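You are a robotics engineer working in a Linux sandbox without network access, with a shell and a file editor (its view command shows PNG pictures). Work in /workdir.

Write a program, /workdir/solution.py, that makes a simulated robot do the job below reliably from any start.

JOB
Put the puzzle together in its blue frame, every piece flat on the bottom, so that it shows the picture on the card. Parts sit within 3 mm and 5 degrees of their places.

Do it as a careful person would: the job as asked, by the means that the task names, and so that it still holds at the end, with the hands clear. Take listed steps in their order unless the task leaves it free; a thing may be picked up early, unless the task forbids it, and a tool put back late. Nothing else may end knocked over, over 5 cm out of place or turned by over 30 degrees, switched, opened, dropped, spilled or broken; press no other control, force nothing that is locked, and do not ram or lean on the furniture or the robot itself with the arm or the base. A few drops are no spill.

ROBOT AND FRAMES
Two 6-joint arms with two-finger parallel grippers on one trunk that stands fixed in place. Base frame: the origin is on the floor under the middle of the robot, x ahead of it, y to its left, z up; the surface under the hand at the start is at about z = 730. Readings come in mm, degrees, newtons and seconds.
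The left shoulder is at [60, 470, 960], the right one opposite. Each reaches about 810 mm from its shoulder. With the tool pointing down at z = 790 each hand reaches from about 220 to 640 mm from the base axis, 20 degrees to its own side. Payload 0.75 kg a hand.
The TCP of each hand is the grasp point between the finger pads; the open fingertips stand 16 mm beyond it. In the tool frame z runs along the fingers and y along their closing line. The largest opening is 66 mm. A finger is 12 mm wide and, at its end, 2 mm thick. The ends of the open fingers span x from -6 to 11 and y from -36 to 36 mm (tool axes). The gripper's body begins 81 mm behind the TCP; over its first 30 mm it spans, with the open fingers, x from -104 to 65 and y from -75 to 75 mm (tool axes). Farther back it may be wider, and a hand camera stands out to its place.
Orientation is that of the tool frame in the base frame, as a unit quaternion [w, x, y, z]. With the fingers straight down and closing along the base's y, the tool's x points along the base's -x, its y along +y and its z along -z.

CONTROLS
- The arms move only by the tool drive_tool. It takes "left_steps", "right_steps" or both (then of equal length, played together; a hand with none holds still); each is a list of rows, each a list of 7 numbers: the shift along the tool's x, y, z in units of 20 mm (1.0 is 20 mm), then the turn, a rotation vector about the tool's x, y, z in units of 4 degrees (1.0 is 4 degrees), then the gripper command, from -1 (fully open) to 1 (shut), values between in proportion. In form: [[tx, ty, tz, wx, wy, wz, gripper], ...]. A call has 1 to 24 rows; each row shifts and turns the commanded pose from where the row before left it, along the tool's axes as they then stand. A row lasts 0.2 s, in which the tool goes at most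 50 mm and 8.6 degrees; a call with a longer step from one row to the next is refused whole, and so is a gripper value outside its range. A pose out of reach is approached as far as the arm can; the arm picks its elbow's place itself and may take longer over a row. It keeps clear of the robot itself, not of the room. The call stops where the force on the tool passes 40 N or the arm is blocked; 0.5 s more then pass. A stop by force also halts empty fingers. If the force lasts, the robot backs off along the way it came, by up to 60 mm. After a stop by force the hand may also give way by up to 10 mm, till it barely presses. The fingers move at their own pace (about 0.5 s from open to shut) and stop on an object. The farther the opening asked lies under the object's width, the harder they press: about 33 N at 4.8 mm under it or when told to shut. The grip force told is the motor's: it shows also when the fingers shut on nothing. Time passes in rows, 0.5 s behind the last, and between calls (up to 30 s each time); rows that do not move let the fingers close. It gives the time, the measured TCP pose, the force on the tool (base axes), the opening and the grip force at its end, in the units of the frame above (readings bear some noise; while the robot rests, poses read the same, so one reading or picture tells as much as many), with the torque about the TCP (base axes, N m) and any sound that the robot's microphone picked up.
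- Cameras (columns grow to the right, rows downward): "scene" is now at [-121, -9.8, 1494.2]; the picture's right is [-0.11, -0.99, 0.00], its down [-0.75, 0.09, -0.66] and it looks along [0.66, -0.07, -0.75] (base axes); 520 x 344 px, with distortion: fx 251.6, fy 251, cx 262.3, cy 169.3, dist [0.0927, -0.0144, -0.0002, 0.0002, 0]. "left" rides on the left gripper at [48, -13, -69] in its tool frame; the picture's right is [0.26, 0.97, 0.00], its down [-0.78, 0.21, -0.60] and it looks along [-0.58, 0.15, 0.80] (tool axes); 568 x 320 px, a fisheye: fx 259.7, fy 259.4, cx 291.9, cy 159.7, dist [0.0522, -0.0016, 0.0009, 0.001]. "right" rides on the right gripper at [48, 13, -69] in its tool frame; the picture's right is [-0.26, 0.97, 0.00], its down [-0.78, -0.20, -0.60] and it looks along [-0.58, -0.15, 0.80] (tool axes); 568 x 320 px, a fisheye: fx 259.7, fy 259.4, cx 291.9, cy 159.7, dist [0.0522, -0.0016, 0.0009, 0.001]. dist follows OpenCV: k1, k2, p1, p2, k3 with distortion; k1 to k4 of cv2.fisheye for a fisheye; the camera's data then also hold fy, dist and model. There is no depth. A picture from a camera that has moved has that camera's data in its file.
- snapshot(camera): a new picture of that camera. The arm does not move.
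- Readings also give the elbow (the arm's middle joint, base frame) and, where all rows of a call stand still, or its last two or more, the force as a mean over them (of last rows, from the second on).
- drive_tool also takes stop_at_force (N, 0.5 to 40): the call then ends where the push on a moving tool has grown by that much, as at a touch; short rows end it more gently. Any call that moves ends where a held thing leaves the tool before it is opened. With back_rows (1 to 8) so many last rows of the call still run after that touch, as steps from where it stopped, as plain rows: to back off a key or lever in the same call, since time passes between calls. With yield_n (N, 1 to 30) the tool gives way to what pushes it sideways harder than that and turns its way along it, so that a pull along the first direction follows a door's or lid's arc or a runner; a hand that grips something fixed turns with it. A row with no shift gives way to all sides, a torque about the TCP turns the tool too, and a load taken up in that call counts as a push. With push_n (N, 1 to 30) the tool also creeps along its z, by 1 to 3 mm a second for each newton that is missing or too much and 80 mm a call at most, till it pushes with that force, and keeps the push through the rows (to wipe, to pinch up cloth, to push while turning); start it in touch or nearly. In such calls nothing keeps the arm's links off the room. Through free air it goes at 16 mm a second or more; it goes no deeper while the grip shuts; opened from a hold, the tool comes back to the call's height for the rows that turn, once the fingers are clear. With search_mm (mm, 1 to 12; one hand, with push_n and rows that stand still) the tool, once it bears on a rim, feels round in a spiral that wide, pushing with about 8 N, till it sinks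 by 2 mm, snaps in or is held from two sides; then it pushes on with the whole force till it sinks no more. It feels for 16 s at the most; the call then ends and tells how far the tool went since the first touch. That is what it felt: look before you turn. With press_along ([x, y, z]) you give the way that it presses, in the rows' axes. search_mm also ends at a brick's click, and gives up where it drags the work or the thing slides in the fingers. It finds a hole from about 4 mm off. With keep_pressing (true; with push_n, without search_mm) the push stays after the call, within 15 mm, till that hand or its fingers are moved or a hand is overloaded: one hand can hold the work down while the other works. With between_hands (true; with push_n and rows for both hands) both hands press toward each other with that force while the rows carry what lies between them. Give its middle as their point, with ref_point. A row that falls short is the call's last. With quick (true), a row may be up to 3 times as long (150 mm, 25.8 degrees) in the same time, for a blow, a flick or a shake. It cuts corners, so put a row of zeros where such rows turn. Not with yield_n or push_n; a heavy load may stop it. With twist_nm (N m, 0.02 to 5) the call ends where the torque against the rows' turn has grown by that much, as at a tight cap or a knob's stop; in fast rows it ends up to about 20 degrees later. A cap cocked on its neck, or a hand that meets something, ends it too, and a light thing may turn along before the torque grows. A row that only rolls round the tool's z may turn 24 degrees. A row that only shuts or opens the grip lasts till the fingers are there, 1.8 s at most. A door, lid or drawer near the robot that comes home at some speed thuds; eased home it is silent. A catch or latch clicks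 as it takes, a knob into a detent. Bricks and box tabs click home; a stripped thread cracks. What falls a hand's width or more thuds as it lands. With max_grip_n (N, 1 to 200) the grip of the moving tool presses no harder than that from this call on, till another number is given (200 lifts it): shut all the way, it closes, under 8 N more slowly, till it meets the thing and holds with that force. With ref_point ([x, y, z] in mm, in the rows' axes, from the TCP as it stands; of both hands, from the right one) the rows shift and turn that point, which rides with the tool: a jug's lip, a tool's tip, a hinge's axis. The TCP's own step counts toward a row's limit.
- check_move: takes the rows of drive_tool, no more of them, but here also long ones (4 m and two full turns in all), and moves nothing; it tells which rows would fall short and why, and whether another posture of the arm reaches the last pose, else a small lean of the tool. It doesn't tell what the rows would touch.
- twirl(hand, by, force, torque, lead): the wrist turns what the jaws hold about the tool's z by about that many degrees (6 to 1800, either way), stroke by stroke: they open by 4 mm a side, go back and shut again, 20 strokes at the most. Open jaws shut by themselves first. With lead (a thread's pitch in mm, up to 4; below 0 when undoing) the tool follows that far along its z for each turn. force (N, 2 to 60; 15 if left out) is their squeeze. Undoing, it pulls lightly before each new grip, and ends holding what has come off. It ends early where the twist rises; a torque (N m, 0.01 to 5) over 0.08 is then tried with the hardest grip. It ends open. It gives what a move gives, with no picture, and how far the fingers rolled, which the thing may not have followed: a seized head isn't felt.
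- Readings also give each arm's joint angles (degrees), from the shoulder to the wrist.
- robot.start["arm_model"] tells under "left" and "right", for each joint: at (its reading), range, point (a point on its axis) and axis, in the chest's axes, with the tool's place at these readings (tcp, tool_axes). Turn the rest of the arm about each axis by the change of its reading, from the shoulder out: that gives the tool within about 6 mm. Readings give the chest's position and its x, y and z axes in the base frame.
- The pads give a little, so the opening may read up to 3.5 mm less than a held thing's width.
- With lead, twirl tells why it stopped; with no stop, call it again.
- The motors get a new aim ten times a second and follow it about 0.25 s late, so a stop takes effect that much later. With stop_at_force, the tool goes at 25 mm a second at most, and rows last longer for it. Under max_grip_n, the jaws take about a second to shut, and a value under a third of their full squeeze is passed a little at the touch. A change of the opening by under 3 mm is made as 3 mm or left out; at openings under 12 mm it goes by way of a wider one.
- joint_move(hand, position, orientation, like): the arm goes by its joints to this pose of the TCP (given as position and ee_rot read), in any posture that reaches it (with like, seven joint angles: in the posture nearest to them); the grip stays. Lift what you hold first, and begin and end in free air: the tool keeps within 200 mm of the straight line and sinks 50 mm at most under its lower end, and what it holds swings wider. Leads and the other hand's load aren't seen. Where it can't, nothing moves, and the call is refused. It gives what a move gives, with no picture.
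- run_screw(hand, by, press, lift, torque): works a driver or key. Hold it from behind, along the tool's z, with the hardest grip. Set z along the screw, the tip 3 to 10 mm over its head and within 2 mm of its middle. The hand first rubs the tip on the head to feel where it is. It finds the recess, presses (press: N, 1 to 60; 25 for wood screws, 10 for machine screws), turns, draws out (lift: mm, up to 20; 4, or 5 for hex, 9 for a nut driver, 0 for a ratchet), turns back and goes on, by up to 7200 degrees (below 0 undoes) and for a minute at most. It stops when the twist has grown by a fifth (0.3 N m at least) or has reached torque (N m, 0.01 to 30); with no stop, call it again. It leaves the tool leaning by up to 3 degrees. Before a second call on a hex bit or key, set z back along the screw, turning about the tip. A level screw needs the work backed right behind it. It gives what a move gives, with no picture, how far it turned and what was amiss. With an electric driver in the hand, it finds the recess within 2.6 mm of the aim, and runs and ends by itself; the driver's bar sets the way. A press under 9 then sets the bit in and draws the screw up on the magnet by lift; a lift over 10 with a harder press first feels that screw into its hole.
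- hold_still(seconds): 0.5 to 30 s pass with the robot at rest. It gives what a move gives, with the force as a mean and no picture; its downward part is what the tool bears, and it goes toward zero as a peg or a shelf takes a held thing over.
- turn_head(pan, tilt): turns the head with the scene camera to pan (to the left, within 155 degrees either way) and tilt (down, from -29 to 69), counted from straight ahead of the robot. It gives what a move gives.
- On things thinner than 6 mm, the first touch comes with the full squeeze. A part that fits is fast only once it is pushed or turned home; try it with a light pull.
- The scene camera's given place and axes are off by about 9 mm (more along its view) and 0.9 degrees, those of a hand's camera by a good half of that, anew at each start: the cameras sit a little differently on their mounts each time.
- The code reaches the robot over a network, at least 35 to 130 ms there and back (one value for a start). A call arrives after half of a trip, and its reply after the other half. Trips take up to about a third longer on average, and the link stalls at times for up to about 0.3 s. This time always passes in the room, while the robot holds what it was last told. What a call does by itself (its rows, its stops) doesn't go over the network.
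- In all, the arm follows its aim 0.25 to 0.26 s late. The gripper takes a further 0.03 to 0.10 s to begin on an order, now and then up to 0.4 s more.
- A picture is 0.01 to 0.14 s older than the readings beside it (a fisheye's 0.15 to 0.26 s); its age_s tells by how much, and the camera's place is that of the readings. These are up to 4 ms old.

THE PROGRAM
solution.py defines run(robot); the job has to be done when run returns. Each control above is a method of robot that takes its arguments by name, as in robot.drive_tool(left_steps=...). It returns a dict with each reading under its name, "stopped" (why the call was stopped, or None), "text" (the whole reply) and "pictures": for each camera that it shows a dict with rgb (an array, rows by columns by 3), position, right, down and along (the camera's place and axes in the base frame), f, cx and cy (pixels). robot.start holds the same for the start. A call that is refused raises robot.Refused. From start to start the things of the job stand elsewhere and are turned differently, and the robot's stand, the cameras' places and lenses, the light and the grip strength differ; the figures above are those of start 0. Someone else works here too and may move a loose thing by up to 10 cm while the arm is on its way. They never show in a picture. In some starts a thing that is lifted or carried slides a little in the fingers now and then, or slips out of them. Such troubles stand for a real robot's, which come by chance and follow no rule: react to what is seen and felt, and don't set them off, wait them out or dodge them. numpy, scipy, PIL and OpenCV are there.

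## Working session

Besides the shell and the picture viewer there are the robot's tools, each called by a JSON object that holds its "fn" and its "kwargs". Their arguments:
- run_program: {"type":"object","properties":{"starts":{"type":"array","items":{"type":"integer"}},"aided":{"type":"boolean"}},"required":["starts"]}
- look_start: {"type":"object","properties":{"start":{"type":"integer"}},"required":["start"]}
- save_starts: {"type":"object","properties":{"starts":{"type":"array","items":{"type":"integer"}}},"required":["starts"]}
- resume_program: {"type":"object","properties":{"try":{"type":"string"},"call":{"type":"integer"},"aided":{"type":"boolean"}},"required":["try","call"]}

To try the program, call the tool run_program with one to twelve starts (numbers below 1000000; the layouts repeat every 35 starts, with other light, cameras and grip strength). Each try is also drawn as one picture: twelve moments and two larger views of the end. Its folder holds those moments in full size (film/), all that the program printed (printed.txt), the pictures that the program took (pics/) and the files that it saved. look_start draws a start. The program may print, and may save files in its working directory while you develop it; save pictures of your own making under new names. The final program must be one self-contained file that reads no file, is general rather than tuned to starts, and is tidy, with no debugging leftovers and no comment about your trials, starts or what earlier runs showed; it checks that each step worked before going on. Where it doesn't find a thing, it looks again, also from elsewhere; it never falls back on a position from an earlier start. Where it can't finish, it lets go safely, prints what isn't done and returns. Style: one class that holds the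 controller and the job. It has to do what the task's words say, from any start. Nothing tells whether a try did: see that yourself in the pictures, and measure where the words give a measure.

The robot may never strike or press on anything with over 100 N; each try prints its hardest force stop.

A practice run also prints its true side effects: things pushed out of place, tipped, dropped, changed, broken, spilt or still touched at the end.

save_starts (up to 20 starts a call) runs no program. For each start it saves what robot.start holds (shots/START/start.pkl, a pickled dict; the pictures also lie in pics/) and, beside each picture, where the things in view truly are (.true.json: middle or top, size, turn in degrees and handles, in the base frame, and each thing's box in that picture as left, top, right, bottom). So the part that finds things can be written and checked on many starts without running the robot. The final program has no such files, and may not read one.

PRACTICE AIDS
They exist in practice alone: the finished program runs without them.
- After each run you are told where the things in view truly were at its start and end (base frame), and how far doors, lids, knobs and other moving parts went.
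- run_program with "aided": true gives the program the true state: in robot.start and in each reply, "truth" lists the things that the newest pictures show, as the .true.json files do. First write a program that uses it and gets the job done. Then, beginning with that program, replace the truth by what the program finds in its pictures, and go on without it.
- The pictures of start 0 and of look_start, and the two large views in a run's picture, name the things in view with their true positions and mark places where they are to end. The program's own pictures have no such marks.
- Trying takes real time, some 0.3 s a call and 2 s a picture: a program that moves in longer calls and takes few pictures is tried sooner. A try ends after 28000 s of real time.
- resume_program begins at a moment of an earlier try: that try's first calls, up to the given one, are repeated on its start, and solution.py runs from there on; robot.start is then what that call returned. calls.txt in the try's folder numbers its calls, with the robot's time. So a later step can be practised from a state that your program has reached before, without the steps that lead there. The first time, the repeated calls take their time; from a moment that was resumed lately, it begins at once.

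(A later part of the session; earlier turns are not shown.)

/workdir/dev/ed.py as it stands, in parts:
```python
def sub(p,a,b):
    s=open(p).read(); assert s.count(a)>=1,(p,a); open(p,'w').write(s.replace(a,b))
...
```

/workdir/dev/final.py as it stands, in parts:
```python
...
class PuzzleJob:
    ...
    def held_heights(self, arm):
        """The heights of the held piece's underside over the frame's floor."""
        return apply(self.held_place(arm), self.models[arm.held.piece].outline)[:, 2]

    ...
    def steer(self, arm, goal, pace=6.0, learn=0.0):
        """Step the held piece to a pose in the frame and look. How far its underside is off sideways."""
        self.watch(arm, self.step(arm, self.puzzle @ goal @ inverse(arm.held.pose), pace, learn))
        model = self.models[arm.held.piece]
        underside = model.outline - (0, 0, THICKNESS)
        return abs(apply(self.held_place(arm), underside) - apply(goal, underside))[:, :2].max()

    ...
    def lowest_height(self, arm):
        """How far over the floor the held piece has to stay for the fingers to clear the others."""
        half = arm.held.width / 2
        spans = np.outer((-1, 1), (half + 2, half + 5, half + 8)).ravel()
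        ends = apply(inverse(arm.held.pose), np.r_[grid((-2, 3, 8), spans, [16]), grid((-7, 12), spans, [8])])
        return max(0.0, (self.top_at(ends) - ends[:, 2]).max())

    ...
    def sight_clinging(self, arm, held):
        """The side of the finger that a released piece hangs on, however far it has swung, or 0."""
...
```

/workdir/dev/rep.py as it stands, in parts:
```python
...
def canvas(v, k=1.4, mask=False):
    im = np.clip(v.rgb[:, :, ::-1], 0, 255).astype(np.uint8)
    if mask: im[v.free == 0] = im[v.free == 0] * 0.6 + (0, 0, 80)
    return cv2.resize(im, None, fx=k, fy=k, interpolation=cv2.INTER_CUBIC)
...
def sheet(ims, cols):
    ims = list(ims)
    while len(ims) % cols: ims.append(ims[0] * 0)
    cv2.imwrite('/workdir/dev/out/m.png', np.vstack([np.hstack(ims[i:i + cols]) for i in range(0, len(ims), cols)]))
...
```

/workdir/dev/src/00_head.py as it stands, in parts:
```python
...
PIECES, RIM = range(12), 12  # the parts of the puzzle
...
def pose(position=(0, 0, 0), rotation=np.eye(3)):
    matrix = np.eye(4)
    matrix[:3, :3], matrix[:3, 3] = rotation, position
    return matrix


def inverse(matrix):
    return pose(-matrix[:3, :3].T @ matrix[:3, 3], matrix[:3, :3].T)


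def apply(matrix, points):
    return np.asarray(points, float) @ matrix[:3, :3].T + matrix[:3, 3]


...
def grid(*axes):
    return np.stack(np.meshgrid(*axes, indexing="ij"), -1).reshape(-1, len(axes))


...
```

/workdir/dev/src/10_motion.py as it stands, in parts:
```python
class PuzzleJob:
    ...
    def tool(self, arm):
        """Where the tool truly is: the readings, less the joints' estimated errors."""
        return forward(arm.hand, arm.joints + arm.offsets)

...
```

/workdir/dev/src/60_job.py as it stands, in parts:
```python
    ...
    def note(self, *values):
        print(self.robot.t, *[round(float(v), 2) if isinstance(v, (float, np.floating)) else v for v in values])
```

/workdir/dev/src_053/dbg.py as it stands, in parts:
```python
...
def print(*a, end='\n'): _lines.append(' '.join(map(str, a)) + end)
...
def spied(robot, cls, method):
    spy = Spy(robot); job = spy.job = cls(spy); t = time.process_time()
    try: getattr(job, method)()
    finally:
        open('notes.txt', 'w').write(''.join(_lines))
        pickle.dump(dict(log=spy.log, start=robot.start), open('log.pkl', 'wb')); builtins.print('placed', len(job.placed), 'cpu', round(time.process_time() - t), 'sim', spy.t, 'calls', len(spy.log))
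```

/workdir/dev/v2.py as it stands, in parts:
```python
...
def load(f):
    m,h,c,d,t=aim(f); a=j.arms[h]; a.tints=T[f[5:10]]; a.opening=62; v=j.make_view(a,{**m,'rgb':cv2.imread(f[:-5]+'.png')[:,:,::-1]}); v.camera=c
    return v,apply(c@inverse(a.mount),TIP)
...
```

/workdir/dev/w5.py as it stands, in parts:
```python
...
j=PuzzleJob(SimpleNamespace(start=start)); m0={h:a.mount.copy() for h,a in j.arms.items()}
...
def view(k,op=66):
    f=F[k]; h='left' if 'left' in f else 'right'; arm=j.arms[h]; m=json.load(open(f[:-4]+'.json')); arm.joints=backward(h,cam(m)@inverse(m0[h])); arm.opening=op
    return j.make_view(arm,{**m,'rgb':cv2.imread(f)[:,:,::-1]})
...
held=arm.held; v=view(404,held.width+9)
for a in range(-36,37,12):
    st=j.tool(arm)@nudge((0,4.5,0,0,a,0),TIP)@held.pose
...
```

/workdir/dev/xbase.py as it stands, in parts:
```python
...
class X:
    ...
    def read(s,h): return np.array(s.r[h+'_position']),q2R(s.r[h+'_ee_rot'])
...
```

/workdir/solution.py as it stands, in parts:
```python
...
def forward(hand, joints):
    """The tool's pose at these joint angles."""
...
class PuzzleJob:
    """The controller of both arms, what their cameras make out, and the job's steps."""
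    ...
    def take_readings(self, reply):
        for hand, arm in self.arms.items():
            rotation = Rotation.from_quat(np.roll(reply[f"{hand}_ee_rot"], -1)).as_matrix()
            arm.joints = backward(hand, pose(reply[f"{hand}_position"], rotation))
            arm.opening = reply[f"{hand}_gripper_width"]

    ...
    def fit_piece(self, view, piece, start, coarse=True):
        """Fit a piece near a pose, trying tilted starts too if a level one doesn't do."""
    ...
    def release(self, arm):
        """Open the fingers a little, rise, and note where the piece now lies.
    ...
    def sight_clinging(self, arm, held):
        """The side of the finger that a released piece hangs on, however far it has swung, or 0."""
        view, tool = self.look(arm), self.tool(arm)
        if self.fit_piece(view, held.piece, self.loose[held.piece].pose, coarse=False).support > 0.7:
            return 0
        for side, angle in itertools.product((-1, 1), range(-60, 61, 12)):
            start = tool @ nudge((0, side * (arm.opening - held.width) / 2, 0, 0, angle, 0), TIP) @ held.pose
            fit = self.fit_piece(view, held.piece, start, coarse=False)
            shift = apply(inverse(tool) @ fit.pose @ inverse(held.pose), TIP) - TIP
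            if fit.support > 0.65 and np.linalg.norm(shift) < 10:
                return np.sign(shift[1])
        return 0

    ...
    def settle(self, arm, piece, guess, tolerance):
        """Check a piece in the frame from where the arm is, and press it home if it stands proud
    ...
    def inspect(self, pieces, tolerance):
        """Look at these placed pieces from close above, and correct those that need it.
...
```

```bash
cd /workdir/dev; cat src/60_job.py
```

```text
    # ---- Checking ----

    def book(self, view, piece, guess):
        """Fit a piece at its seat, or else near a guess, and book it as placed if it lies flat
        between its neighbours, otherwise as loose. Its pose in the frame, or None if it isn't seen."""
        self.placed.pop(piece, None)
        self.loose.pop(piece, None)
        model, seat = self.models[piece], self.seat(piece)
        fit = self.fit_seated(view, piece, seat)
        if fit.support < 0.75:
            fit = max(fit, self.fit_piece(view, piece, guess), key=lambda each: each.support)
        if fit.support < 0.5:
            self.note("SEAT unseen", piece, fit.support)
            return None
        place = inverse(self.puzzle) @ fit.pose
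        self.note("SEAT", piece, change_of(place, model.centre), fit.support, apply(place, model.outline)[:, 2].max())
        if self.is_flat(piece, place) and self.distance(piece, inverse(seat) @ place) < 3.5:
            self.placed[piece] = nudge(change_of(place, model.centre) * (1, 1, 0, 0, 0, 1), model.centre)
        else:
            self.loose[piece] = SimpleNamespace(pose=fit.pose, quality=1.0 + 0.3 * fit.support, doubt=0.0)
        return place

    def is_flat(self, piece, place):
        return apply(place, self.models[piece].outline)[:, 2].max() < 1.7

    def is_hooked(self, piece, place):
        """Whether a piece at a pose in the frame is near enough to its seat to be pressed home."""
        return self.distance(piece, inverse(self.seat(piece)) @ place) < 6 and self.sunk(piece, place) > 2

    def is_nearly_in(self, piece):
        """Whether pressing a loose piece home is still worth a try."""
        return (self.checks.count(piece) < 2
                and self.is_hooked(piece, inverse(self.frame) @ self.loose[piece].pose))

    def is_covered(self, piece):
        """Whether a loose piece lies on a placed one."""
        centre = apply(self.frame, self.models[piece].centre)
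        return any(np.linalg.norm((self.centre_of(other) - centre)[:2]) < 43 for other in self.loose)

    def distance(self, piece, place):
        """How far a pose is from the piece's place, in mm; a turn counts in the tolerances' ratio."""
        x, y, _, _, _, yaw = change_of(place, self.models[piece].centre)
        return max(np.hypot(x, y), abs(yaw) * 3 / 5)

    def stroke_off_rim(self, piece, place):
        """Where the fingertips start and end to push a piece off the rim, or None if it isn't on it."""
        model, strokes = self.models[piece], {}
        underside = apply(place, model.outline - (0, 0, THICKNESS))
        for normal, distance, joint in piece_sides(piece):
            normal = np.r_[normal, 0]
            outermost = underside[(underside @ normal).argmax()]
            overhang = outermost @ normal - distance
            if not joint and overhang > 1 and outermost[2] > RIM_Z - 1.5:
                edge = model.centre + (distance - model.centre @ normal) * normal + (0, 0, 2.5)
                strokes[overhang] = edge + (overhang + 11) * normal, edge
        return strokes[max(strokes)] if strokes else None

    def press(self, piece, place):
        """With shut fingers, push a piece off the rim, or else press it down and to its place.
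        The arm used, or None."""
        spot = self.models[piece].centre + np.r_[np.clip(place[2, :2] * 150, -9, 9), 0]
        top, stroke = apply(place, spot), self.stroke_off_rim(piece, place)
        first, last = stroke or (top + (0, 0, 5), np.r_[top[:2], -1])
        self.note("STROKE", stroke)
        arm, touch = self.plan_touch(piece, self.frame, last)
        if not arm:
            return None
        self.set_opening(arm, 0.0)
        self.puzzle, ready = self.frame, pose(first - last) @ touch
        if (self.travel(arm, self.frame @ raised(ready, 32 - first[2]))
                and self.sight_puzzle(self.look(arm), tracking=False)
                and self.step(arm, self.puzzle @ ready)
                and self.step(arm, self.puzzle @ touch, pace=2.0, learn=0) and not stroke):
            self.slide_tip(arm, self.puzzle[:2, :2] @ (spot - top)[:2], shake=not self.is_flat(piece, place))
        self.rise(arm, 40)
        self.set_opening(arm, FULL_OPENING)
        return arm

    def slide_tip(self, arm, shift, shake):
        """Bear down with the fingertips and move them by a level shift, after a shake if asked."""
        tip = apply(self.tool(arm), TIP)
        goal = tip[:2] + shift
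        for _ in range(1 + shake):
            self.rub(arm, tip, 5.0, spiral((0, 0), 2.0) if shake else np.zeros((2, 2)))
            tip = apply(self.tool(arm), TIP)
        for extra in (1.5, 2.5, 3.5, 4.5):
            miss = goal - tip[:2]
            self.note("SHOVE", shift, miss, tip[2])
            if np.linalg.norm(miss) < 0.7:
                break
            self.rub(arm, tip, 3.5, np.outer(np.linspace(0.25, 1, 4), miss + extra * unit(miss)))
            tip = apply(self.tool(arm), TIP)

    def settle(self, arm, piece, guess, tolerance):
        """Check a piece in the frame from where the arm is, and press it home if it stands proud
        or lies off its place. True if it was right at the first look."""
        for attempt in range(4):
            view = self.look(arm)
            place = self.book(view, piece, guess) if self.sight_puzzle(view, tracking=False) else None
            if place is None:
                self.recover(piece, apply(guess, self.models[piece].centre))
                return False
            if piece in self.placed and self.distance(piece, place) < tolerance:
                return attempt == 0
            if attempt == 3 or not self.is_hooked(piece, place):
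                return False
            self.note("PRESS", piece)
            guess, arm = self.puzzle @ place, self.press(piece, place)
            if not arm:
                return False

    def check(self, piece, guess, tolerance):
        """Go and settle a piece that should be at its seat. True if it was right."""
        self.checks.append(piece)
        view = self.view_spot(apply(self.frame, self.models[piece].centre), 130, self.checks.count(piece) - 1,
                              leans=(5, 15, 25))
        self.puzzle = self.frame
        return bool(view) and self.settle(view.arm, piece, guess, tolerance)

    def recover(self, piece, spot):
        """Look for a piece that went astray near a spot."""
        self.note("RECOVER", piece, spot)
        self.placed.pop(piece, None)
        self.loose.pop(piece, None)
        for variant in range(4):
            view = self.view_spot(np.r_[spot[:2], FACE_HEIGHT], 230 - 50 * (variant % 2), variant)
            if view and (piece in self.note_pieces(view, spot[:2], (150, 150))
                         or self.note_fallen(view, piece, spot[:2])):
                return

    def inspect(self, pieces, tolerance):
        """Look at these placed pieces from close above, and correct those that need it.
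        True if all were right."""
        due = list(pieces)
        for variant, aside in itertools.product(range(2), (-50, 50)):
            group = [piece for piece in due if self.models[piece].centre[0] * aside > 0]
            view = group and self.view_spot(apply(self.frame, (aside, 0, 0)), 160, variant, (15, 25))
            self.puzzle = self.frame
            if not view or not self.sight_puzzle(view, tracking=False):
                continue
            for piece in group:
                fit = self.fit_seated(view, piece, self.placed[piece])
                place = inverse(self.puzzle) @ fit.pose
                self.note("CHECKED", piece, change_of(place, self.models[piece].centre), fit.support, fit.doubt, change_of(self.placed[piece], self.models[piece].centre)[[0, 1, 5]])
                if (fit.support > 0.6 and self.is_flat(piece, place)
                        and self.distance(piece, self.placed[piece]) < tolerance):
                    due.remove(piece)
        self.note("DOUBTED", due)
        return all([self.check(piece, self.frame @ self.placed[piece], tolerance) for piece in due])

    # ---- The job ----

    def move_piece(self, piece, arm, grip, rest):
        """Take a piece into the frame or to a resting pose, and see what became of it.
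        False if the pieces in the frame may have been disturbed."""
        origin = self.centre_of(piece)
        clear = not self.is_in_frame(origin)
        self.note("== piece", piece, arm.hand, grip.facing, np.degrees(np.arccos(-grip.tool[2, 2])).round(), rest is not None, origin)
        if not self.pick(arm, piece, grip):
            if piece not in self.loose:
                self.recover(piece, origin)
            return clear
        self.checks.clear()
        if rest is None and self.insert(arm):
            clear &= self.release(arm)
            clear &= self.settle(arm, piece, self.loose[piece].pose, tolerance=4.0)
            if piece not in self.placed:
                self.failures.append((piece, arm.hand, id(grip)))
            return clear
        if rest is None:
            self.note("INSERT FAILED")
            self.failures.append((piece, arm.hand, id(grip)))
            self.rise(arm, 30)
            clear, rest = False, self.refuge(arm) if self.sight_held(arm, self.look(arm)) else None
        rested = rest is not None and self.put_down(arm, rest)
        if not rested:
            self.put_down_here(arm)
        spot = self.tool(arm)[:3, 3]
        self.release(arm)
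        if not (rested and self.sight_piece(arm, piece, search=False)):
            self.recover(piece, spot)
        return clear

    def slide_piece(self, piece, shift):
        """Slide a loose piece by a level shift, bearing on its middle with shut fingers, and see
        where it got to; or, if another is in the way, lay that one elsewhere. A slide that was
        stopped isn't tried again. False if the pieces in the frame may have been disturbed."""
        self.slides.append(piece)
        if others := self.in_the_way(piece, shift):
            plan = self.plan(others[0], away=True)
            return not plan or self.move_piece(others[0], *plan)
        origin = self.centre_of(piece)
        arm, touch = self.plan_touch(piece, self.loose[piece].pose, self.models[piece].centre)
        self.note("== slide", piece, arm and arm.hand, origin, shift, arm and np.degrees(np.arccos(-touch[2, 2])).round())
        if not arm:
            return True
        if (self.travel(arm, raised(self.loose[piece].pose @ touch, 50))
                and self.sight_piece(arm, piece, search=True)
                and np.linalg.norm(self.centre_of(piece) - origin) < 15):
            start = self.loose[piece].pose @ touch
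            self.set_opening(arm, 0.0)
            self.step(arm, raised(start, 10))
            pressed = raised(start, -min(1 + 5 * self.give(arm), 6))
            for part in np.linspace(0, 1, 12):
                if not self.step(arm, pose(part * shift) @ pressed, learn=0):
                    self.slides += [piece] * MOST_SLIDES
                    break
                self.note("  slid", apply(self.tool(arm), TIP) - apply(start, TIP))
            self.rise(arm, 45)
            self.set_opening(arm, FULL_OPENING)
        self.recover(piece, origin + shift / 2)
        return True

    def refuge(self, arm):
        """The easiest resting pose for the held piece, or None."""
        centre = self.models[arm.held.piece].centre
        rests = [pose(spot, turn("z", yaw)) @ pose(-centre)
                 for spot in self.resting_places(arm.held.piece)[::3] for yaw in range(0, 360, 45)]
        tools = [rest @ inverse(arm.held.pose) for rest in rests]
        costs = [self.strain(arm.hand, tool) + self.effort(arm, tool) / 100 for tool in tools]
        for index in np.argsort(costs)[:5]:
            if costs[index] < np.inf and self.allowed(arm, tools[index]):
                return rests[index]
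        return None

    def assemble(self):
        """Put in all the pieces. Inspect them after any trouble, and at the end till all are right."""
        sought, inspections, suspects = [], 0, set()
        for _ in range(MOST_MOVES):
            left = [piece for piece in ORDER if piece not in self.placed]
            exposed = [piece for piece in self.placed if piece in suspects and not self.is_covered(piece)]
            hooked = [piece for piece in self.loose if self.is_nearly_in(piece)]
            if not left:
                inspections += 1
                if inspections > 4 or self.inspect(ORDER, tolerance=2.0):
                    return
            elif left[0] not in self.loose and sought.count(left[0]) < 2:
                sought.append(left[0])
                self.survey(left[:1])
            elif exposed:
                suspects -= set(exposed)
                self.inspect(exposed, tolerance=4.0)
            elif hooked:
                self.check(hooked[0], self.loose[hooked[0]].pose, tolerance=4.0)
            elif not (move := self.next_move()):
                return
            elif not move():
                suspects = set(self.placed)

    def run(self):
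        """Find the frame, the card and the pieces, do the puzzle, and take the hands away."""
        if not self.find_fingertips():
            print("Not done, no piece is in place: the cameras could not make out the fingertips.")
            return
        views = self.calibrate()
        if not views:
            print("Not done, no piece is in place: the blue frame was not found.")
            return
        for view in views:
            self.note_pieces(view, self.frame[:2, 3], (300, 500))
        self.survey(PIECES)
        self.note("frame", self.frame[:3, 3], "card", self.card is not None, {i: round(float(k.quality), 2) for i, k in self.loose.items()})
        self.assemble()
        for arm in self.arms.values():
            if not arm.parked:
                self.park(arm)
        left = [piece for piece in PIECES
                if piece not in self.placed or self.distance(piece, self.placed[piece]) > 3]
        print(f"Not done: pieces {left} are not in their places." if left else "The puzzle is complete.")

    def note(self, *values):
        print(self.robot.t, *[round(float(v), 2) if isinstance(v, (float, np.floating)) else v for v in values])
```

```bash
cd /workdir/dev; cat w4.py; cat rep.py; cat v1.py; ls ../runs | tail -40
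```

```text
exec(open('rep.py').read())
from multiprocessing import Pool
def one(d):
    N=[]; PuzzleJob.note=lambda s,*a: N.append(a) if a[0]=='cling' else None
    R=Run(d.split('/')[-1]); out=[]
    for n in range(1,len(R.snaps) if len(R.files)==len(R.snaps) else 0):
        h=R.snaps[n]['kw']['camera']; held=R.snaps[n-1]['state']['arms'][h].held
        if held and not R.snaps[n]['state']['arms'][h].held and held.piece in R.snaps[n]['state']['loose'] and R.snaps[n]['state']['loose'][held.piece].doubt==9.0:
            v=R.view(n); R.job.look=lambda a:v; N.clear(); t=time.process_time()
            s=R.job.sight_clinging(v.arm,held); near=[a[3] for a in N if np.linalg.norm(a[4])<10]
            out.append((d[-14:],n,s,round(time.process_time()-t,2),max(near,default=0)))
    return out
ds=sorted(d[:-8] for d in glob.glob('../runs/0[234]*/log.pkl') if d.split('/')[2][:3] in ('046','029','028','027','026','025'))
with Pool(4) as p: O=sum(p.map(one,ds),[])
print(len(ds),len(O),'searched',sum(o[3]>0.15 for o in O),'max t',max(o[3] for o in O)); print([o for o in O if o[2] or o[4]>0.4])
import glob, pickle, time, json, sys
for f in sorted(glob.glob('/workdir/dev/src/[0-8]*.py')): SRC = globals().get('SRC', '') + open(f).read()
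exec(SRC)
np.set_printoptions(precision=2, suppress=True, linewidth=200)
SIZES=[(60,47),(53,61),(74,47),(50,61),(46,79),(80,52),(47,79),(64,52),(60,48),(53,62),(74,48),(50,62)]
class Run:
    def __init__(s, name):
        s.dir = glob.glob(f'/workdir/runs/{name}*')[0]; d = pickle.load(open(s.dir + '/log.pkl', 'rb')); s.log = d['log']
        d['start'] = d['start'] if (d['start'].get('pictures') or {}).get('left') else pickle.load(open(glob.glob(f"/workdir/runs/019_start{s.dir.split('start')[-1]}")[0] + '/log.pkl', 'rb'))['start']
        s.job = PuzzleJob(SimpleNamespace(start=d['start'])); s.snaps = [e for e in s.log if e['name'] == 'snapshot']
        s.files = sorted((f for f in glob.glob(s.dir + '/pics/*.png') if not f.split('/')[-1].startswith('000')), key=lambda f: int(f.split('/')[-1].split('_')[0]))
        s.num = int(s.dir.split('start')[-1])
    def state(s, n):
        for k, v in pickle.loads(pickle.dumps(s.snaps[n]['state'])).items(): setattr(s.job, k, v)
    def view(s, n, final=False):
        e = s.snaps[n]; s.state(n); h = e['kw']['camera']
        if final:
            st = s.snaps[-1]['state']; s.job.frame = st['frame']; s.job.arms[h].offsets = st['arms'][h].offsets; s.job.arms[h].mount = st['arms'][h].mount
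        shot = dict(e['shot']); shot['rgb'] = cv2.imread(s.files[n])[:, :, ::-1]
        return s.job.make_view(s.job.arms[h], shot)
    def truth(s):
        out = {}
        for f in glob.glob(f'/workdir/shots/{s.num % 35}/pics/*.true.json'):
            for t in json.load(open(f))['things']:
                if t['name'] == 'puzzle piece': out[SIZES.index(tuple(map(int, t['size'][:2])))] = t
                else: out[t['name']] = t
        return out
def canvas(v, k=1.4, mask=False):
    im = np.clip(v.rgb[:, :, ::-1], 0, 255).astype(np.uint8)
    if mask: im[v.free == 0] = im[v.free == 0] * 0.6 + (0, 0, 80)
    return cv2.resize(im, None, fx=k, fy=k, interpolation=cv2.INTER_CUBIC)
def dots(im, v, P, col=(0, 255, 0), r=0):
    k = im.shape[1] / 568
    for u in project(v, P):
        if np.isfinite(u).all() and abs(u).max() < 2000: cv2.circle(im, tuple(np.round((u + .5) * k - .5).astype(int).tolist()), r, col, -1)
def text(im, t, p=(5, 18), col=(0, 0, 255)): cv2.putText(im, t, tuple(map(int, p)), 0, .55, col, 2)
def sheet(ims, cols):
    ims = list(ims)
    while len(ims) % cols: ims.append(ims[0] * 0)
    cv2.imwrite('/workdir/dev/out/m.png', np.vstack([np.hstack(ims[i:i + cols]) for i in range(0, len(ims), cols)]))
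def yaw_of(T): return np.degrees(np.arctan2(T[1, 0], T[0, 0]))
def bbc(m): return (m.outline.min(0) + m.outline.max(0)) / 2
exec(open('rep.py').read())
PuzzleJob.note=lambda *a:None
j=PuzzleJob(SimpleNamespace(start=pickle.load(open('../shots/0/start.pkl','rb'))))
def cam(m): return pose(m['position'],Rotation.from_matrix(np.array([m['right'],m['down'],m['along']]).T).as_matrix())
def aim(f):
    m=json.load(open(f)); h='left' if 'left' in f else 'right'; c=cam(m); tool=c@inverse(j.arms[h].mount)
    s=tool[:3,:3]@np.array([-np.sin(np.radians(17)),0,np.cos(np.radians(17))]); d=(760.5-c[2,3])/s[2]
    return m,h,c,d,c[:3,3]+d*s
ev={}
for d in sorted(glob.glob('../runs/05[34]_start*')):
    fs=sorted((f for f in glob.glob(d+'/pics/*.json') if 'scene' not in f and 'true' not in f),key=lambda f:int(f.split('/')[-1].split('_')[0]))
    A=[aim(f) for f in fs]; first=next(i for i,a in enumerate(A) if i>2 and a[3]<170)
    rec=[i for i in range(first,len(A)) if A[i][3]>205 and A[i-1][3]<=205]
    ev[d]=[[fs[k][:-5]+'.png' for k in (i-3,i-2,i-1,i)] for i in rec]
    best={}
    for f,(m,h,c,dist,t) in list(zip(fs,A))[-4:]:
        if not 145<dist<175: continue
        j.arms[h].tints=[]; v=j.make_view(j.arms[h],{**m,'rgb':cv2.imread(f[:-5]+'.png')[:,:,::-1]}); v.camera=c
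        j.placed={p:np.eye(4) for p in PIECES}; fits=[]
        pts=grid(np.linspace(-92,92,13),np.linspace(-68,68,10),[0]); ex=colour_features(chroma(painted(cv2.blur(j.picture,(40,40)),pts)))
        poses=np.array([pose(t+(x,y,z),turn('z',a-90)) for x in range(-30,31,6) for y in range(-84,85,6) for z in (-15,0,15) for a in (-6,-3,0,3,6)])
        st=j.best_pose(v,colour_features(v.hue),pts,ex,poses)
        al=j.fit(v,j.landmarks(v,st),st,(20,20,20,6,6,6),(16,12,8,5,3,2))
        e=j.landmarks(v,al.pose); fit=j.fit(v,e,al.pose,(.1,.1,2,1,1,.1),(5,3,2,2),play=(3,3,3))
        if fit.support<0.6: continue
        for p in PIECES:
            pl=inverse(fit.slides[RIM])@fit.slides[p]; ch=change_of(pl,j.models[p].centre); w=np.linalg.norm(apply(fit.pose,j.models[p].centre)-t)
            if p not in best or w<best[p][0]: best[p]=(w,np.hypot(*ch[:2]),abs(ch[5]))
    print(d.split('start')[-1],f"{max(b[1] for b in best.values()):.1f}mm {max(b[2] for b in best.values()):.1f}deg" if best else 'n/a',f'searches {len(rec)}',end=' | ')
pickle.dump(ev,open('ev.pkl','wb'))
047_start131002
047_start132018
047_start133034
047_start134001
047_start135020
047_start136010
047_start137026
047_start138007
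047_start139023
049_start137026
050_start104031
051_start137026
052_start137026
053_start140004
053_start141020
053_start142001
053_start143017
053_start144033
053_start145014
053_start146030
053_start147011
053_start148027
053_start149008
053_start150024
053_start151005
054_start152021
054_start153002
054_start154018
054_start155034
054_start156015
054_start157032
054_start158013
054_start159029
054_start160011
054_start161027
054_start162008
054_start163024
055_start153002
056_start153002
057_start153002
```

```bash
cd /workdir/dev; cat > /tmp/e.py <<'EOF'
from ed import *
sub(D,'''        if self.fit_piece(view, held.piece, self.loose[held.piece].pose, coarse=False).support > 0.7:
            return 0
''','')
EOF
python < /tmp/e.py; time python w4.py
cat > mkw4.py <<'EOF'
import sys,pickle,base64,glob
st={104031:pickle.load(open('wedge.pkl','rb')),137026:pickle.load(open('wedge2.pkl','rb')),163024:pickle.load(open('wedge3.pkl','rb'))}; L=pickle.load(open('../runs/035_start104031/log.pkl','rb'))
src=''.join(open(f).read() for f in sorted(glob.glob('src/[0-8]*.py')))+open('src/dbg.py').read()
shots={h:{k:v for k,v in s.items() if k!='rgb'} for h,s in L['start']['pictures'].items()}
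src+=f"\nimport base64\nSTATES,SHOTS=pickle.loads(base64.b64decode({base64.b64encode(pickle.dumps((st,shots)))!r}))\n"+(open(sys.argv[1]).read() if len(sys.argv)>1 else '')
src+='''
def run(robot):
    if not robot.start.get('pictures') or 'left' not in robot.start['pictures']: robot.start['pictures']=SHOTS
    def go(self):
        state=min(STATES.values(),key=lambda s:np.linalg.norm(forward('right',s['arms']['right'].joints)[:3,3]-robot.start['right_position']))
        for k,v in state.items(): setattr(self,k,v)
        self.take_readings(robot.start); arm=self.arms['right']; p=arm.held.piece
        self.note('RELEASE',self.release(arm)); self.note(self.settle(arm,p,self.loose[p].pose,4.0)); self.note(self.inspect(list(self.placed),4.0))
        builtins.print(''.join(l for l in _lines if 'snap' not in l and 'adapt' not in l and 'CHECKED' not in l and 'frame' not in l))
    PuzzleJob.go=go; spied(robot,PuzzleJob,'go')
'''
open('../solution.py','w').write(src); compile(src,'s','exec')
EOF
python mkw4.py; sed -n 358,368p ../runs/054_start163024/calls.txt | cut -c1-200
```

```text
23 128 searched 128 max t 0.84
[('46_start120034', 144, 0, 0.57, np.float64(0.41)), ('46_start120034', 232, 0, 0.34, np.float64(0.42)), ('46_start120034', 249, 0, 0.53, np.float64(0.41)), ('46_start121015', 45, 0, 0.43, np.float64(0.52)), ('46_start121015', 173, 0, 0.58, np.float64(0.53)), ('46_start121015', 239, 0, 0.41, np.float64(0.41)), ('46_start122032', 40, 0, 0.63, np.float64(0.43)), ('46_start122032', 146, 0, 0.58, np.float64(0.46)), ('46_start122032', 195, 0, 0.59, np.float64(0.46)), ('46_start123013', 127, 0, 0.39, np.float64(0.47)), ('46_start123013', 192, 0, 0.59, np.float64(0.42)), ('46_start123013', 224, 0, 0.4, np.float64(0.42)), ('46_start123013', 241, 0, 0.54, np.float64(0.41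)), ('46_start124029', 37, 0, 0.59, np.float64(0.42)), ('46_start126027', 215, 0, 0.51, np.float64(0.42)), ('46_start126027', 232, 0, 0.38, np.float64(0.42)), ('46_start127008', 44, 0, 0.6, np.float64(0.42)), ('46_start127008', 60, 0, 0.47, np.float64(0.43)), ('46_start127008', 131, 0, 0.51, np.float64(0.42)), ('46_start127008', 249, 0, 0.36, np.float64(0.41))]
358 439.4 s drive_tool
359 439.4 s snapshot
360 440.5 s drive_tool
361 440.6 s snapshot
362 441.7 s drive_tool
363 443.1 s drive_tool
364 443.1 s snapshot
365 443.2 s snapshot
366 445.3 s drive_tool
367 445.4 s snapshot
368 447.1 s drive_tool
real	0m46.933s
user	1m31.909s
sys	0m0.537s
```

{"fn": "resume_program", "kwargs": {"try": "054_start163024", "call": 361}}

```text
start 163024: the program ran to its end; ended at 480 s after 30 calls; force stops 0; side effects: none; picture: runs/059_start163024/film.png
truly, at the start (base frame, mm): puzzle piece middle [316.0, 266.0, 747.0], turned 99.0 degrees; puzzle piece middle [328.0, 101.0, 747.0], turned 29.0 degrees; puzzle piece middle [418.0, -311.0, 747.0], turned -174.0 degrees; puzzle piece middle [447.0, 241.0, 747.0], turned 110.0 degrees; puzzle piece middle [599.0, -481.0, 743.0], turned -85.0 degrees; puzzle piece middle [341.0, -464.0, 744.0], turned 141.0 degrees; puzzle piece middle [528.0, 348.0, 738.0], turned 114.0 degrees; puzzle piece middle [595.0, -385.0, 747.0], turned -70.0 degrees; puzzle piece middle [370.0, 367.0, 738.0], turned -98.0 degrees; puzzle piece middle [624.0, 165.0, 743.0], turned -46.0 degrees; puzzle piece middle [583.0, -148.0, 747.0], turned 130.0 degrees; puzzle piece middle [313.0, -252.0, 747.0], turned 31.0 degrees; puzzle frame middle [430.0, -75.0, 745.0], turned -90.0 degrees; cream project board middle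 [430.0, -75.0, 737.0], turned -90.0 degrees
truly, at the end (base frame, mm): puzzle piece middle [316.0, 265.0, 747.0], turned 99.0 degrees; puzzle piece middle [430.0, 1.0, 752.0], turned -90.0 degrees; puzzle piece middle [481.0, -5.0, 752.0], turned -90.0 degrees; puzzle piece middle [447.0, 241.0, 747.0], turned 110.0 degrees; puzzle piece middle [430.0, -49.0, 752.0], turned -90.0 degrees; puzzle piece middle [474.0, -49.0, 752.0], turned -91.0 degrees; puzzle piece middle [528.0, 348.0, 738.0], turned 114.0 degrees; puzzle piece middle [429.0, -100.0, 752.0], turned -90.0 degrees; puzzle piece middle [480.0, -100.0, 752.0], turned -90.0 degrees; puzzle piece middle [624.0, 165.0, 743.0], turned -46.0 degrees; puzzle piece middle [429.0, -143.0, 752.0], turned -90.0 degrees; puzzle piece middle [474.0, -149.0, 752.0], turned -90.0 degrees; puzzle frame middle [431.0, -75.0, 745.0], turned -89.0 degrees; cream project board middle [430.0, -75.0, 737.0], turned -90.0 degrees; harbour picture card middle [772.0, -107.0, 841.0], turned -110.0 degrees
444.1 cling 1 -36 0.47 [-6.38  7.26 25.49]
444.1 cling 1 -24 0.74 [-7.1   6.94 29.02]
444.1 cling 1 -12 0.75 [-6.99  6.98 28.85]
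444.1 RELEASE True
444.1 RIMONLY 6.52 0.54 0.97
444.1 SEAT 7 [ 3.59  0.04  5.67  0.03 -6.03  0.3 ] 0.98 8.32
444.1 PRESS 7
444.1 STROKE (array([115.86,  -0.5 ,   2.5 ]), array([100. ,  -0.5,   2.5]))
455.1 SEAT 7 [-0.27 -1.67  1.7   0.83 -2.56 -0.87] 0.99 3.21
455.1 PRESS 7
455.1 STROKE None
458.2 RIMONLY 5.27 0.57 0.91
468.2 SHOVE [ 1.77 -0.21] [ 0.18 -1.37] 760.57
469.6 SHOVE [ 1.77 -0.21] [ 0.4  -1.09] 760.48
470.9 SHOVE [ 1.77 -0.21] [ 0.52 -0.87] 760.47
472.3 SHOVE [ 1.77 -0.21] [ 0.45 -0.55] 760.45
476.4 SEAT 7 [-0.02 -1.62 -0.02  0.2  -0.3  -0.62] 0.99 0.2
476.4 False
480.3 DOUBTED []
480.3 True

placed 8 cpu 4 sim 480.3 calls 30
```

```bash
cd /workdir/dev; cat > w6.py <<'EOF'
s=open('w5.py').read(); exec(s[:s.index('for a in range(-36')])
PuzzleJob.note=lambda s,*a: print(*a)
j.look=lambda a:v
print(j.sight_clinging(arm,held))
sheet([canvas(view(k),1.0) for k in (399,401,404,405)],2)
EOF
python w6.py
```

```text
[np.True_, np.True_]
[433.53 -75.12 759.92] True
0.96
True
387 (True, True) [ 1.7  -0.12 36.68  0.05 -0.1   0.45] [-0.37  0.73 -0.04] tip [87.72 25.64 -5.01 77.87 25.59 -3.3 ] lowest 5.0
389 (True, True) [-1.64  2.45 29.31  0.67  0.3   0.06] [-0.58  0.72 -0.15] tip [87.72 25.62 -5.08 77.87 25.58 -3.37] lowest 5.1
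391 (True, True) [-0.87  0.84 20.04  0.1   0.07 -0.04] [-0.52  0.75 -0.21] tip [87.72 25.62 -5.1  77.87 25.58 -3.38] lowest 5.1
393 (True, True) [-0.04 -0.2  15.86 -0.24 -0.17 -0.06] [-0.52  0.74 -0.23] tip [87.72 25.62 -5.09 77.86 25.58 -3.37] lowest 5.1
395 (True, True) [-0.01 -1.11 12.36 -0.47 -0.08 -0.39] [-0.02 -1.05  0.23] tip [87.72 25.62 -5.1  77.87 25.58 -3.4 ] lowest 5.1
397 (True, True) [ 0.79 -0.19  9.61 -0.21 -0.36 -0.06] [ 0.13 -0.64  1.13] tip [87.71 25.63 -5.06 77.86 25.58 -3.34] lowest 5.1
399 (True, True) [-0.15 -0.55  3.68 -0.25 -0.07 -0.23] [-1.14 -0.13  1.73] tip [87.69 25.64 -5.02 77.84 25.59 -3.29] lowest 5.0
401 (True, True) [-0.14 -0.55  3.62 -0.23 -0.13 -0.16] [-1.24 -0.11  1.9 ] tip [87.69 25.64 -5.04 77.84 25.59 -3.3 ] lowest 5.1
cling 1 -36 0.57 [-0.06  4.32  2.38]
cling 1 -24 0.88 [0.49 4.68 2.1 ]
1.0
```

View /workdir/dev/out/m.png

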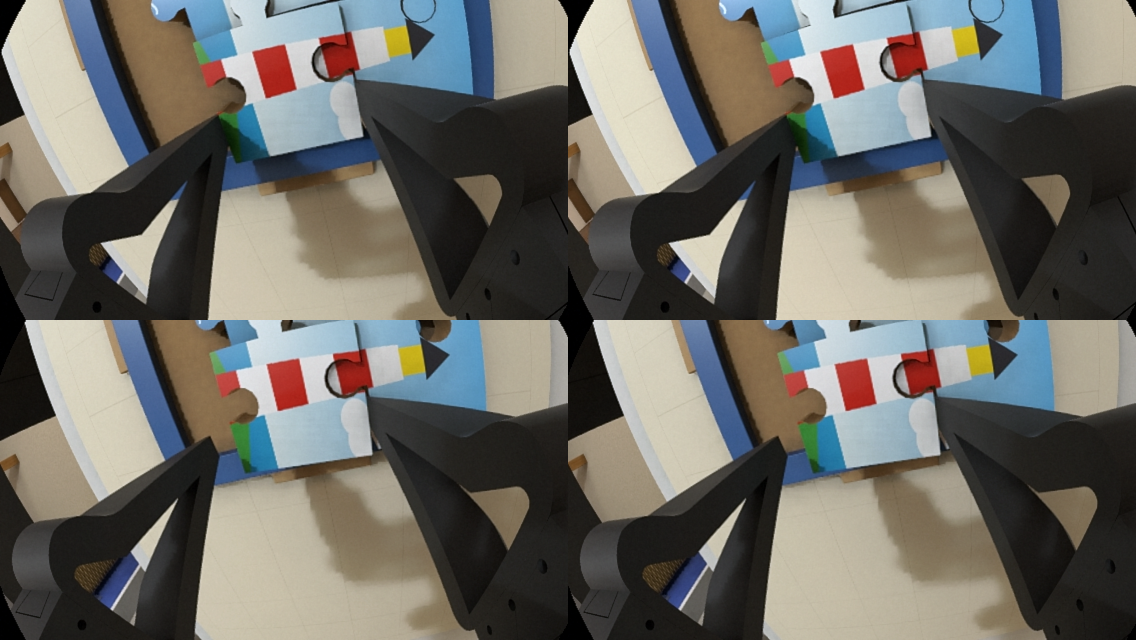

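```bash
cd /workdir/dev; cat > w7.py <<'EOF'
exec(open('rep.py').read())
PuzzleJob.note=lambda *a:None
j=PuzzleJob(SimpleNamespace(start=pickle.load(open('../shots/0/start.pkl','rb'))))
for f in ('wedge','wedge2','wedge3'):
    for k,v in pickle.load(open(f+'.pkl','rb')).items(): setattr(j,k,v)
    a=j.arms['right']; h=j.held_heights(a); half=a.held.width/2
    print(f,a.held.piece,h.min().round(1),h.max().round(1),round(j.lowest_height(a),1),apply(inverse(j.puzzle)@j.tool(a),grid((-2,8),(-half,half),[16])).ravel())
R=[];L=[]
for f in sorted(glob.glob('../runs/0[234]*/notes.txt')):
    if f.split('/')[2][:3] not in ('046','029','028','027'): continue
    p=None;k=0
    for l in open(f):
        w=l.split()
        if '== piece' in l: p=int(w[3]);k=0
        if len(w)>1 and w[1]=='RIM': R.append((p,k,*map(float,w[2:5]))); k+=1
        if len(w)>1 and w[1]=='LOWER': L.append((p,*map(float,w[2:6])))
R=np.array(R,float);L=np.array(L,float)
for p in PIECES:
    r=R[R[:,0]==p]; l=L[L[:,0]==p]
    print(p,len(r),(r[:,1]>0).sum(),'lowest',np.percentile(l[:,4],[5,50,95]),'rim: min-lowest',np.percentile(r[:,2]-r[:,4],[0,10,50,90]) if len(r) else '', 'lower',len(l),np.percentile(l[:,2]-l[:,4],[0,10,50,90]),'ptp',np.percentile(l[:,3]-l[:,2],[50,90]))
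EOF
python w7.py; sed -n 1,211p src/40_plan.py
```

```text
wedge 9 6.8 6.9 6.8 [  0.66  46.27   0.36 -52.53  45.63   0.02   0.77  36.44   2.17 -52.42  35.8    1.83]
wedge2 9 5.3 5.6 5.7 [-52.53  37.69  -0.33   0.67  37.79   0.21 -52.59  46.3    4.77   0.6   46.4    5.31]
wedge3 7 3.5 3.8 5.1 [ 87.76 -27.17  -1.11  87.63  25.03  -1.49  77.91 -27.18   0.6   77.78  25.02   0.22]
0 17 1 lowest [4.91 5.8  7.02] rim: min-lowest [-0.86 -0.81  0.    0.4 ] lower 24 [-1.15 -0.73 -0.05  0.63] ptp [0.21 0.41]
1 24 8 lowest [5.14 6.05 7.55] rim: min-lowest [-2.61 -1.56 -0.04  0.71] lower 25 [-0.72 -0.51 -0.12  0.61] ptp [0.24 0.44]
2 16 0 lowest [4.75 5.89 6.59] rim: min-lowest [-0.86 -0.78 -0.2   0.26] lower 29 [-0.65 -0.45 -0.1   0.41] ptp [0.25 0.4 ]
3 17 1 lowest [4.76 5.42 7.91] rim: min-lowest [-0.93 -0.62 -0.35  0.08] lower 38 [-1.14 -0.51 -0.24 -0.  ] ptp [0.31 0.6 ]
4 18 0 lowest [0. 0. 0.] rim: min-lowest [-0.15  1.34  2.96  4.68] lower 30 [-0.33 -0.22  0.43  1.38] ptp [0.3 0.5]
5 0 0 lowest [4.54 5.93 7.21] rim: min-lowest  lower 35 [-0.82 -0.2   0.17  1.01] ptp [0.25 0.41]
6 0 0 lowest [5.22 6.15 6.58] rim: min-lowest  lower 24 [-0.98 -0.97 -0.01  0.7 ] ptp [0.27 0.4 ]
7 19 3 lowest [5.42 6.13 7.42] rim: min-lowest [-1.15 -0.83 -0.34  0.2 ] lower 28 [-0.7  -0.54 -0.25  0.09] ptp [0.21 0.33]
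8 22 4 lowest [0. 0. 0.] rim: min-lowest [0.79 1.55 3.12 6.36] lower 24 [-0.5  -0.09  0.55  4.9 ] ptp [0.17 0.34]
9 27 6 lowest [4.73 5.73 7.17] rim: min-lowest [-1.35 -0.76 -0.32  0.62] lower 34 [-0.73 -0.6   0.19  1.98] ptp [0.29 0.45]
10 18 0 lowest [0. 0. 0.] rim: min-lowest [0.33 1.47 2.39 3.3 ] lower 30 [-1.07 -0.26  0.13  0.68] ptp [0.24 0.41]
11 16 0 lowest [4.85 5.47 7.06] rim: min-lowest [-0.88 -0.79 -0.34  0.32] lower 34 [-0.63 -0.57 -0.21  0.45] ptp [0.26 0.42]

    # ---- Planning a piece's way ----

    def strain(self, hand, tool, margin=3.0):
        """The cost of working at a pose; infinite if it is out of reach or too near something."""
        joints = self.reachable(hand, tool, margin)
        if joints is None:
            return np.inf
        body = apply(tool, HAND_BODY)[4:]
        room = min(self.clearance(tool), self.clearance(raised(tool, 40)))
        deck = np.maximum(body[:, 0] - PLATFORM_FRONT, body[:, 2] - PLATFORM_TOP - 15).min()
        if room < 12 or deck < -12 or self.scrapes(body):
            return np.inf
        return (max(joints[1] - 54, 0) / 7 + max(abs(joints[5]) - 150, 0) / 15
                + max(25 - joints[4], 0) / 8 + max(40 - room, 0) / 15 + max(30 - deck, 0) / 12)

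    def scrapes(self, body):
        """Whether the lowest edge of a leaning hand's body comes too near what lies under it."""
        ends = body[np.argsort(body[:, 2])[:2]]
        if ends[0, 2] > FACE_HEIGHT + 18:
            return False
        edge = np.linspace(*ends, 7)
        local = apply(inverse(self.frame), edge)
        tops = np.where((np.abs(local[:, :2]) - RIM_OUTER).max(1) < 25, 0, BOARD_Z) + self.frame[2, 3]
        for piece, known in self.loose.items():
            near = np.linalg.norm((edge - self.centre_of(piece))[:, :2], axis=1) < 65
            tops[near] = np.maximum(tops[near], apply(known.pose, self.models[piece].outline)[:, 2].max())
        return (edge[:, 2] - tops).min() < 8

    def finger_room(self, piece, tool, grip):
        """The cost of the fingers coming down on the board or the frame, or near other pieces."""
        spans = np.outer((-1, 1), (grip.width / 2 + 2, grip.width / 2 + 9)).ravel()
        fingers = apply(tool, grid((-5, 3, 11), spans, [16]))
        local = apply(inverse(self.frame), fingers)
        room = -10 if (self.top_at(local) - local[:, 2]).max() > grip.slack else np.inf
        for other, known in self.loose.items():
            if other != piece and np.linalg.norm(self.centre_of(other) - tool[:3, 3]) < 110:
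                outline = apply(known.pose, self.models[other].outline)[:, :2].astype(np.float32)
                room = min(room, *(-cv2.pointPolygonTest(outline, point, True)
                                   for point in fingers[:, :2].tolist()))
        return 0 if room > 6 else min((6 - room) / 2, 8)

    def options(self, piece, place, choices, loose=True):
        """Of these (cost, arm, grip), those that work with the piece at a pose, cheapest first."""
        rated = []
        for cost, arm, grip in choices:
            tool = place @ grip.tool
            cost += self.strain(arm.hand, tool)
            if cost < np.inf:
                rated.append((cost + (self.finger_room(piece, tool, grip) if loose else 0), arm, grip))
        return sorted(rated, key=lambda each: each[0])

    def choices(self, piece, grips):
        return [(grip.cost + 3 * self.failures.count((piece, arm.hand, id(grip))), arm, grip)
                for arm in self.arms.values() for grip in grips]

    def allowed(self, arm, tool):
        """Near the robot's own body, ask it whether the hand may go there with some room to spare."""
        if apply(tool, HAND_BODY)[:, 0].min() > PLATFORM_FRONT + 110:
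            return True
        self.make_way(arm)
        goal = backward(arm.hand, tool) - arm.offsets
        high = backward(arm.hand, pose((90, 0, 150)) @ tool)
        poses = [forward(arm.hand, arm.aim + part * (high - arm.aim)) for part in np.linspace(0, 1, 7)]
        poses += [pose(shift) @ forward(arm.hand, goal) for shift in ((0, 0, 55), (-5, 0, 20), (-5, 0, -6))]
        try:
            reply = self.robot.check_move(**{f"{arm.hand}_steps": self.rows_between(poses, arm.command)})
        except self.robot.Refused:
            return False
        return not re.search(r"short: row (\d+, )*[789]\b", reply["text"])

    def resting_places(self, piece):
        """Free flat spots on the board, or in the empty part of the frame, to put a piece down."""
        spots = []
        for x, y in grid(np.arange(-320, 321, 16), np.arange(-120, 121, 15)):
            if abs(x) < 49 and abs(y) < 23:
                spot = np.array([x, y, 0.0])
                if any(np.linalg.norm(self.models[other].outline - spot, axis=1).min() < 55
                       or painted(self.models[other].mask, spot) for other in self.placed):
                    continue
            elif np.linalg.norm(np.maximum(np.abs((x, y)) - RIM_OUTER, 0)) > 64:
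                spot = np.array([x, y, BOARD_Z + THICKNESS])
            else:
                continue
            spot = apply(self.frame, spot)
            if all(np.linalg.norm(apply(known.pose, self.models[other].outline) - spot, axis=1).min() > 52
                   for other, known in self.loose.items() if other != piece):
                spots.append(spot)
        return spots

    def plan(self, piece, away):
        """(arm, grip, resting pose) for the piece's next move; no resting pose means into the frame.

        away: the piece has to be laid down outside the frame.
        """
        now = self.loose[piece].pose
        behind = [normal for normal, _, joint in piece_sides(piece) if joint and joint[2] in self.placed]
        finishes = self.options(piece, self.frame, [
            (cost + 0.7 * (not any(normal @ grip.facing > 0.5 for normal in behind)), arm, grip)
            for cost, arm, grip in self.choices(piece, self.models[piece].shallow_grips)], loose=False)
        if not finishes:
            return None
        plans = [] if away else [(*option, None) for option in self.options(piece, now, finishes)]
        if not plans or plans[0][0] > finishes[0][0] + DETOUR_COST:
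            plans += self.detours(piece, finishes[:16], away)
        refused = []
        for _, arm, grip, rest in sorted(plans, key=lambda each: each[0]):
            if (arm.hand, id(grip)) in refused:
                continue
            if not self.allowed(arm, now @ grip.tool):
                refused.append((arm.hand, id(grip)))
            elif self.allowed(arm, (self.frame if rest is None else rest) @ grip.tool):
                return arm, grip, rest
        return None

    def detours(self, piece, finishes, away):
        """(cost, arm, grip, resting pose) for moves that lay a piece ready for one of these grips."""
        def awkwardness(spot):
            reaches = [np.linalg.norm((spot - SHOULDERS[arm.hand])[:2])
                       for _, arm, _ in starts[:1] + finishes[:1]]
            return max(abs(reach - 430) for reach in reaches) + max(320 - spot[0], 0)

        model, plans = self.models[piece], []
        starts = self.options(piece, self.loose[piece].pose, self.choices(piece, model.deep_grips))[:24]
        spots = [spot for spot in self.resting_places(piece) if not (away and self.is_in_frame(spot))]
        for spot, yaw in itertools.product(sorted(spots, key=awkwardness)[:12], range(0, 360, 30)):
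            rest = pose(spot, turn("z", yaw)) @ pose(-model.centre)
            seconds = self.options(piece, rest, finishes, loose=False)
            firsts = self.options(piece, rest, starts, loose=False)[:4] if seconds else []
            plans += [(seconds[0][0] + DETOUR_COST + (cost - starts[0][0]) / 2, arm, grip, rest)
                      for cost, arm, grip in firsts]
        return plans

    def plan_touch(self, piece, place, point):
        """(arm, tool pose) that sets the fingertips on a point, both in the axes of a pose.
        (None, None) if neither arm can."""
        rotations = [upright(heading, lean) for heading in range(0, 360, 15) for lean in (5, 15, 25, 33, 40)]
        touches = [SimpleNamespace(tool=pose(point - rotation @ TIP, rotation)) for rotation in rotations]
        choices = [(3 * touch.tool[2, 0] + self.effort(arm, place @ touch.tool) / 100, arm, touch)
                   for arm in self.arms.values() for touch in touches]
        for _, arm, touch in self.options(piece, place, choices, loose=False)[:24:3]:
            if self.allowed(arm, place @ touch.tool):
                return arm, touch.tool
        return None, None

    def is_even_way(self, piece, shift):
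        """Whether a loose piece would slide by a shift without meeting a step or straying from the
        board, and end with even ground around it for the fingers."""
        model, place = self.models[piece], inverse(self.frame) @ self.loose[piece].pose
        track = np.linspace(0, 1, 11)[:, None] * (shift @ self.frame[:3, :3])
        outline, middles = apply(place, model.outline), apply(place, model.centre) + track
        ground = self.top_at(middles)[0]
        uneven = (self.top_at(outline + track[:, None]) != ground).sum(1)
        around = middles[-1] + (outline - middles[0]) + 7 * unit(outline - middles[0])
        astray = np.maximum(np.abs(middles[:, :2]) - BOARD_OUTER, 0)
        return (uneven.max() == uneven[0] and (self.top_at(around) == ground).all()
                and (astray[-1] - astray[0]).max() < 25)

    def in_the_way(self, piece, shift):
        """The other loose pieces that a piece would come too near if it slid by a shift."""
        middles = self.centre_of(piece) + np.linspace(0, 1, 11)[:, None] * shift
        gaps = {other: np.linalg.norm(middles - self.centre_of(other), axis=1) for other in self.loose}
        return [other for other, gap in gaps.items() if gap[1:].min() < min(gap[0], 78)]

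    def plan_slide(self, piece):
        """A level shift that makes an awkward piece much easier to grip, or None.

        On the smooth table that is worth a try after one mishap, on the board only if no grip reaches.
        """
        def hardship(place, loose):
            options = self.options(piece, place, self.choices(piece, self.models[piece].deep_grips), loose)
            return options[0][0] if options else np.inf

        now, centre = self.loose[piece].pose, self.centre_of(piece)
        on_table = centre[2] - self.frame[2, 3] - THICKNESS < (TABLE_Z + BOARD_Z) / 2
        awkward = (on_table and self.mishaps(piece) > 0) or hardship(now, False) == np.inf
        if not awkward or self.slides.count(piece) >= MOST_SLIDES or self.is_in_frame(centre):
            return None
        shifts = [turn("z", angle)[:, 0] * length for length in (30, 65, 110) for angle in range(0, 360, 10)]
        rated = [(hardship(pose(shift) @ now, False) + len(self.in_the_way(piece, shift))
                  + np.linalg.norm(shift) / 80, shift) for shift in shifts if self.is_even_way(piece, shift)]
        cost, shift = min(rated, key=lambda each: each[0], default=(np.inf, None))
        self.note("HARD", piece, hardship(now, True), cost, shift)
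        return shift if cost < hardship(now, True) - 1.5 else None

    def mishaps(self, piece):
        return sum(failure[0] == piece for failure in self.failures)

    def is_in_frame(self, point):
        return (abs(apply(inverse(self.frame), point)[:2]) < RIM_OUTER).all()

    def next_move(self):
        """The next move, as a function to call, or None.

        Pieces go in from the far left corner on, so that each meets two neighbours at most. One that
        keeps failing has to wait, and others that lie loose in the frame are first taken out.
        """
        def delay(piece):
            awaited = sum(joint[2] not in self.placed for _, _, joint in piece_sides(piece)[2:] if joint)
            return awaited + self.mishaps(piece) // 4

        queue = sorted((piece for piece in ORDER if piece in self.loose), key=delay)
        strays = [piece for piece in queue
                  if self.is_in_frame(self.centre_of(piece)) and self.mishaps(piece) < 8]
        strays = [] if strays == queue[:1] else sorted(strays, key=lambda piece: -self.centre_of(piece)[2])
        for index, piece in enumerate(strays + queue):
            if (shift := self.plan_slide(piece)) is not None:
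                return partial(self.slide_piece, piece, shift)
            if plan := self.plan(piece, away=index < len(strays)):
                return partial(self.move_piece, piece, *plan)
        return None
```

```bash
cd /workdir/dev; cat > xa.py <<'EOF'
_rel=PuzzleJob.release
def release(self,arm):
    self.watch2=None; arm.held.arrival=arm.held.pose
    self.steer(arm, pose((0,0,self.lowest_height(arm)+1.0)), pace=3.0)
    self.note('H',self.held_heights(arm).min(),self.lowest_height(arm))
    return _rel(self,arm)
PuzzleJob.release=release
EOF
python mkw4.py xa.py
```

```text
(no output)
```

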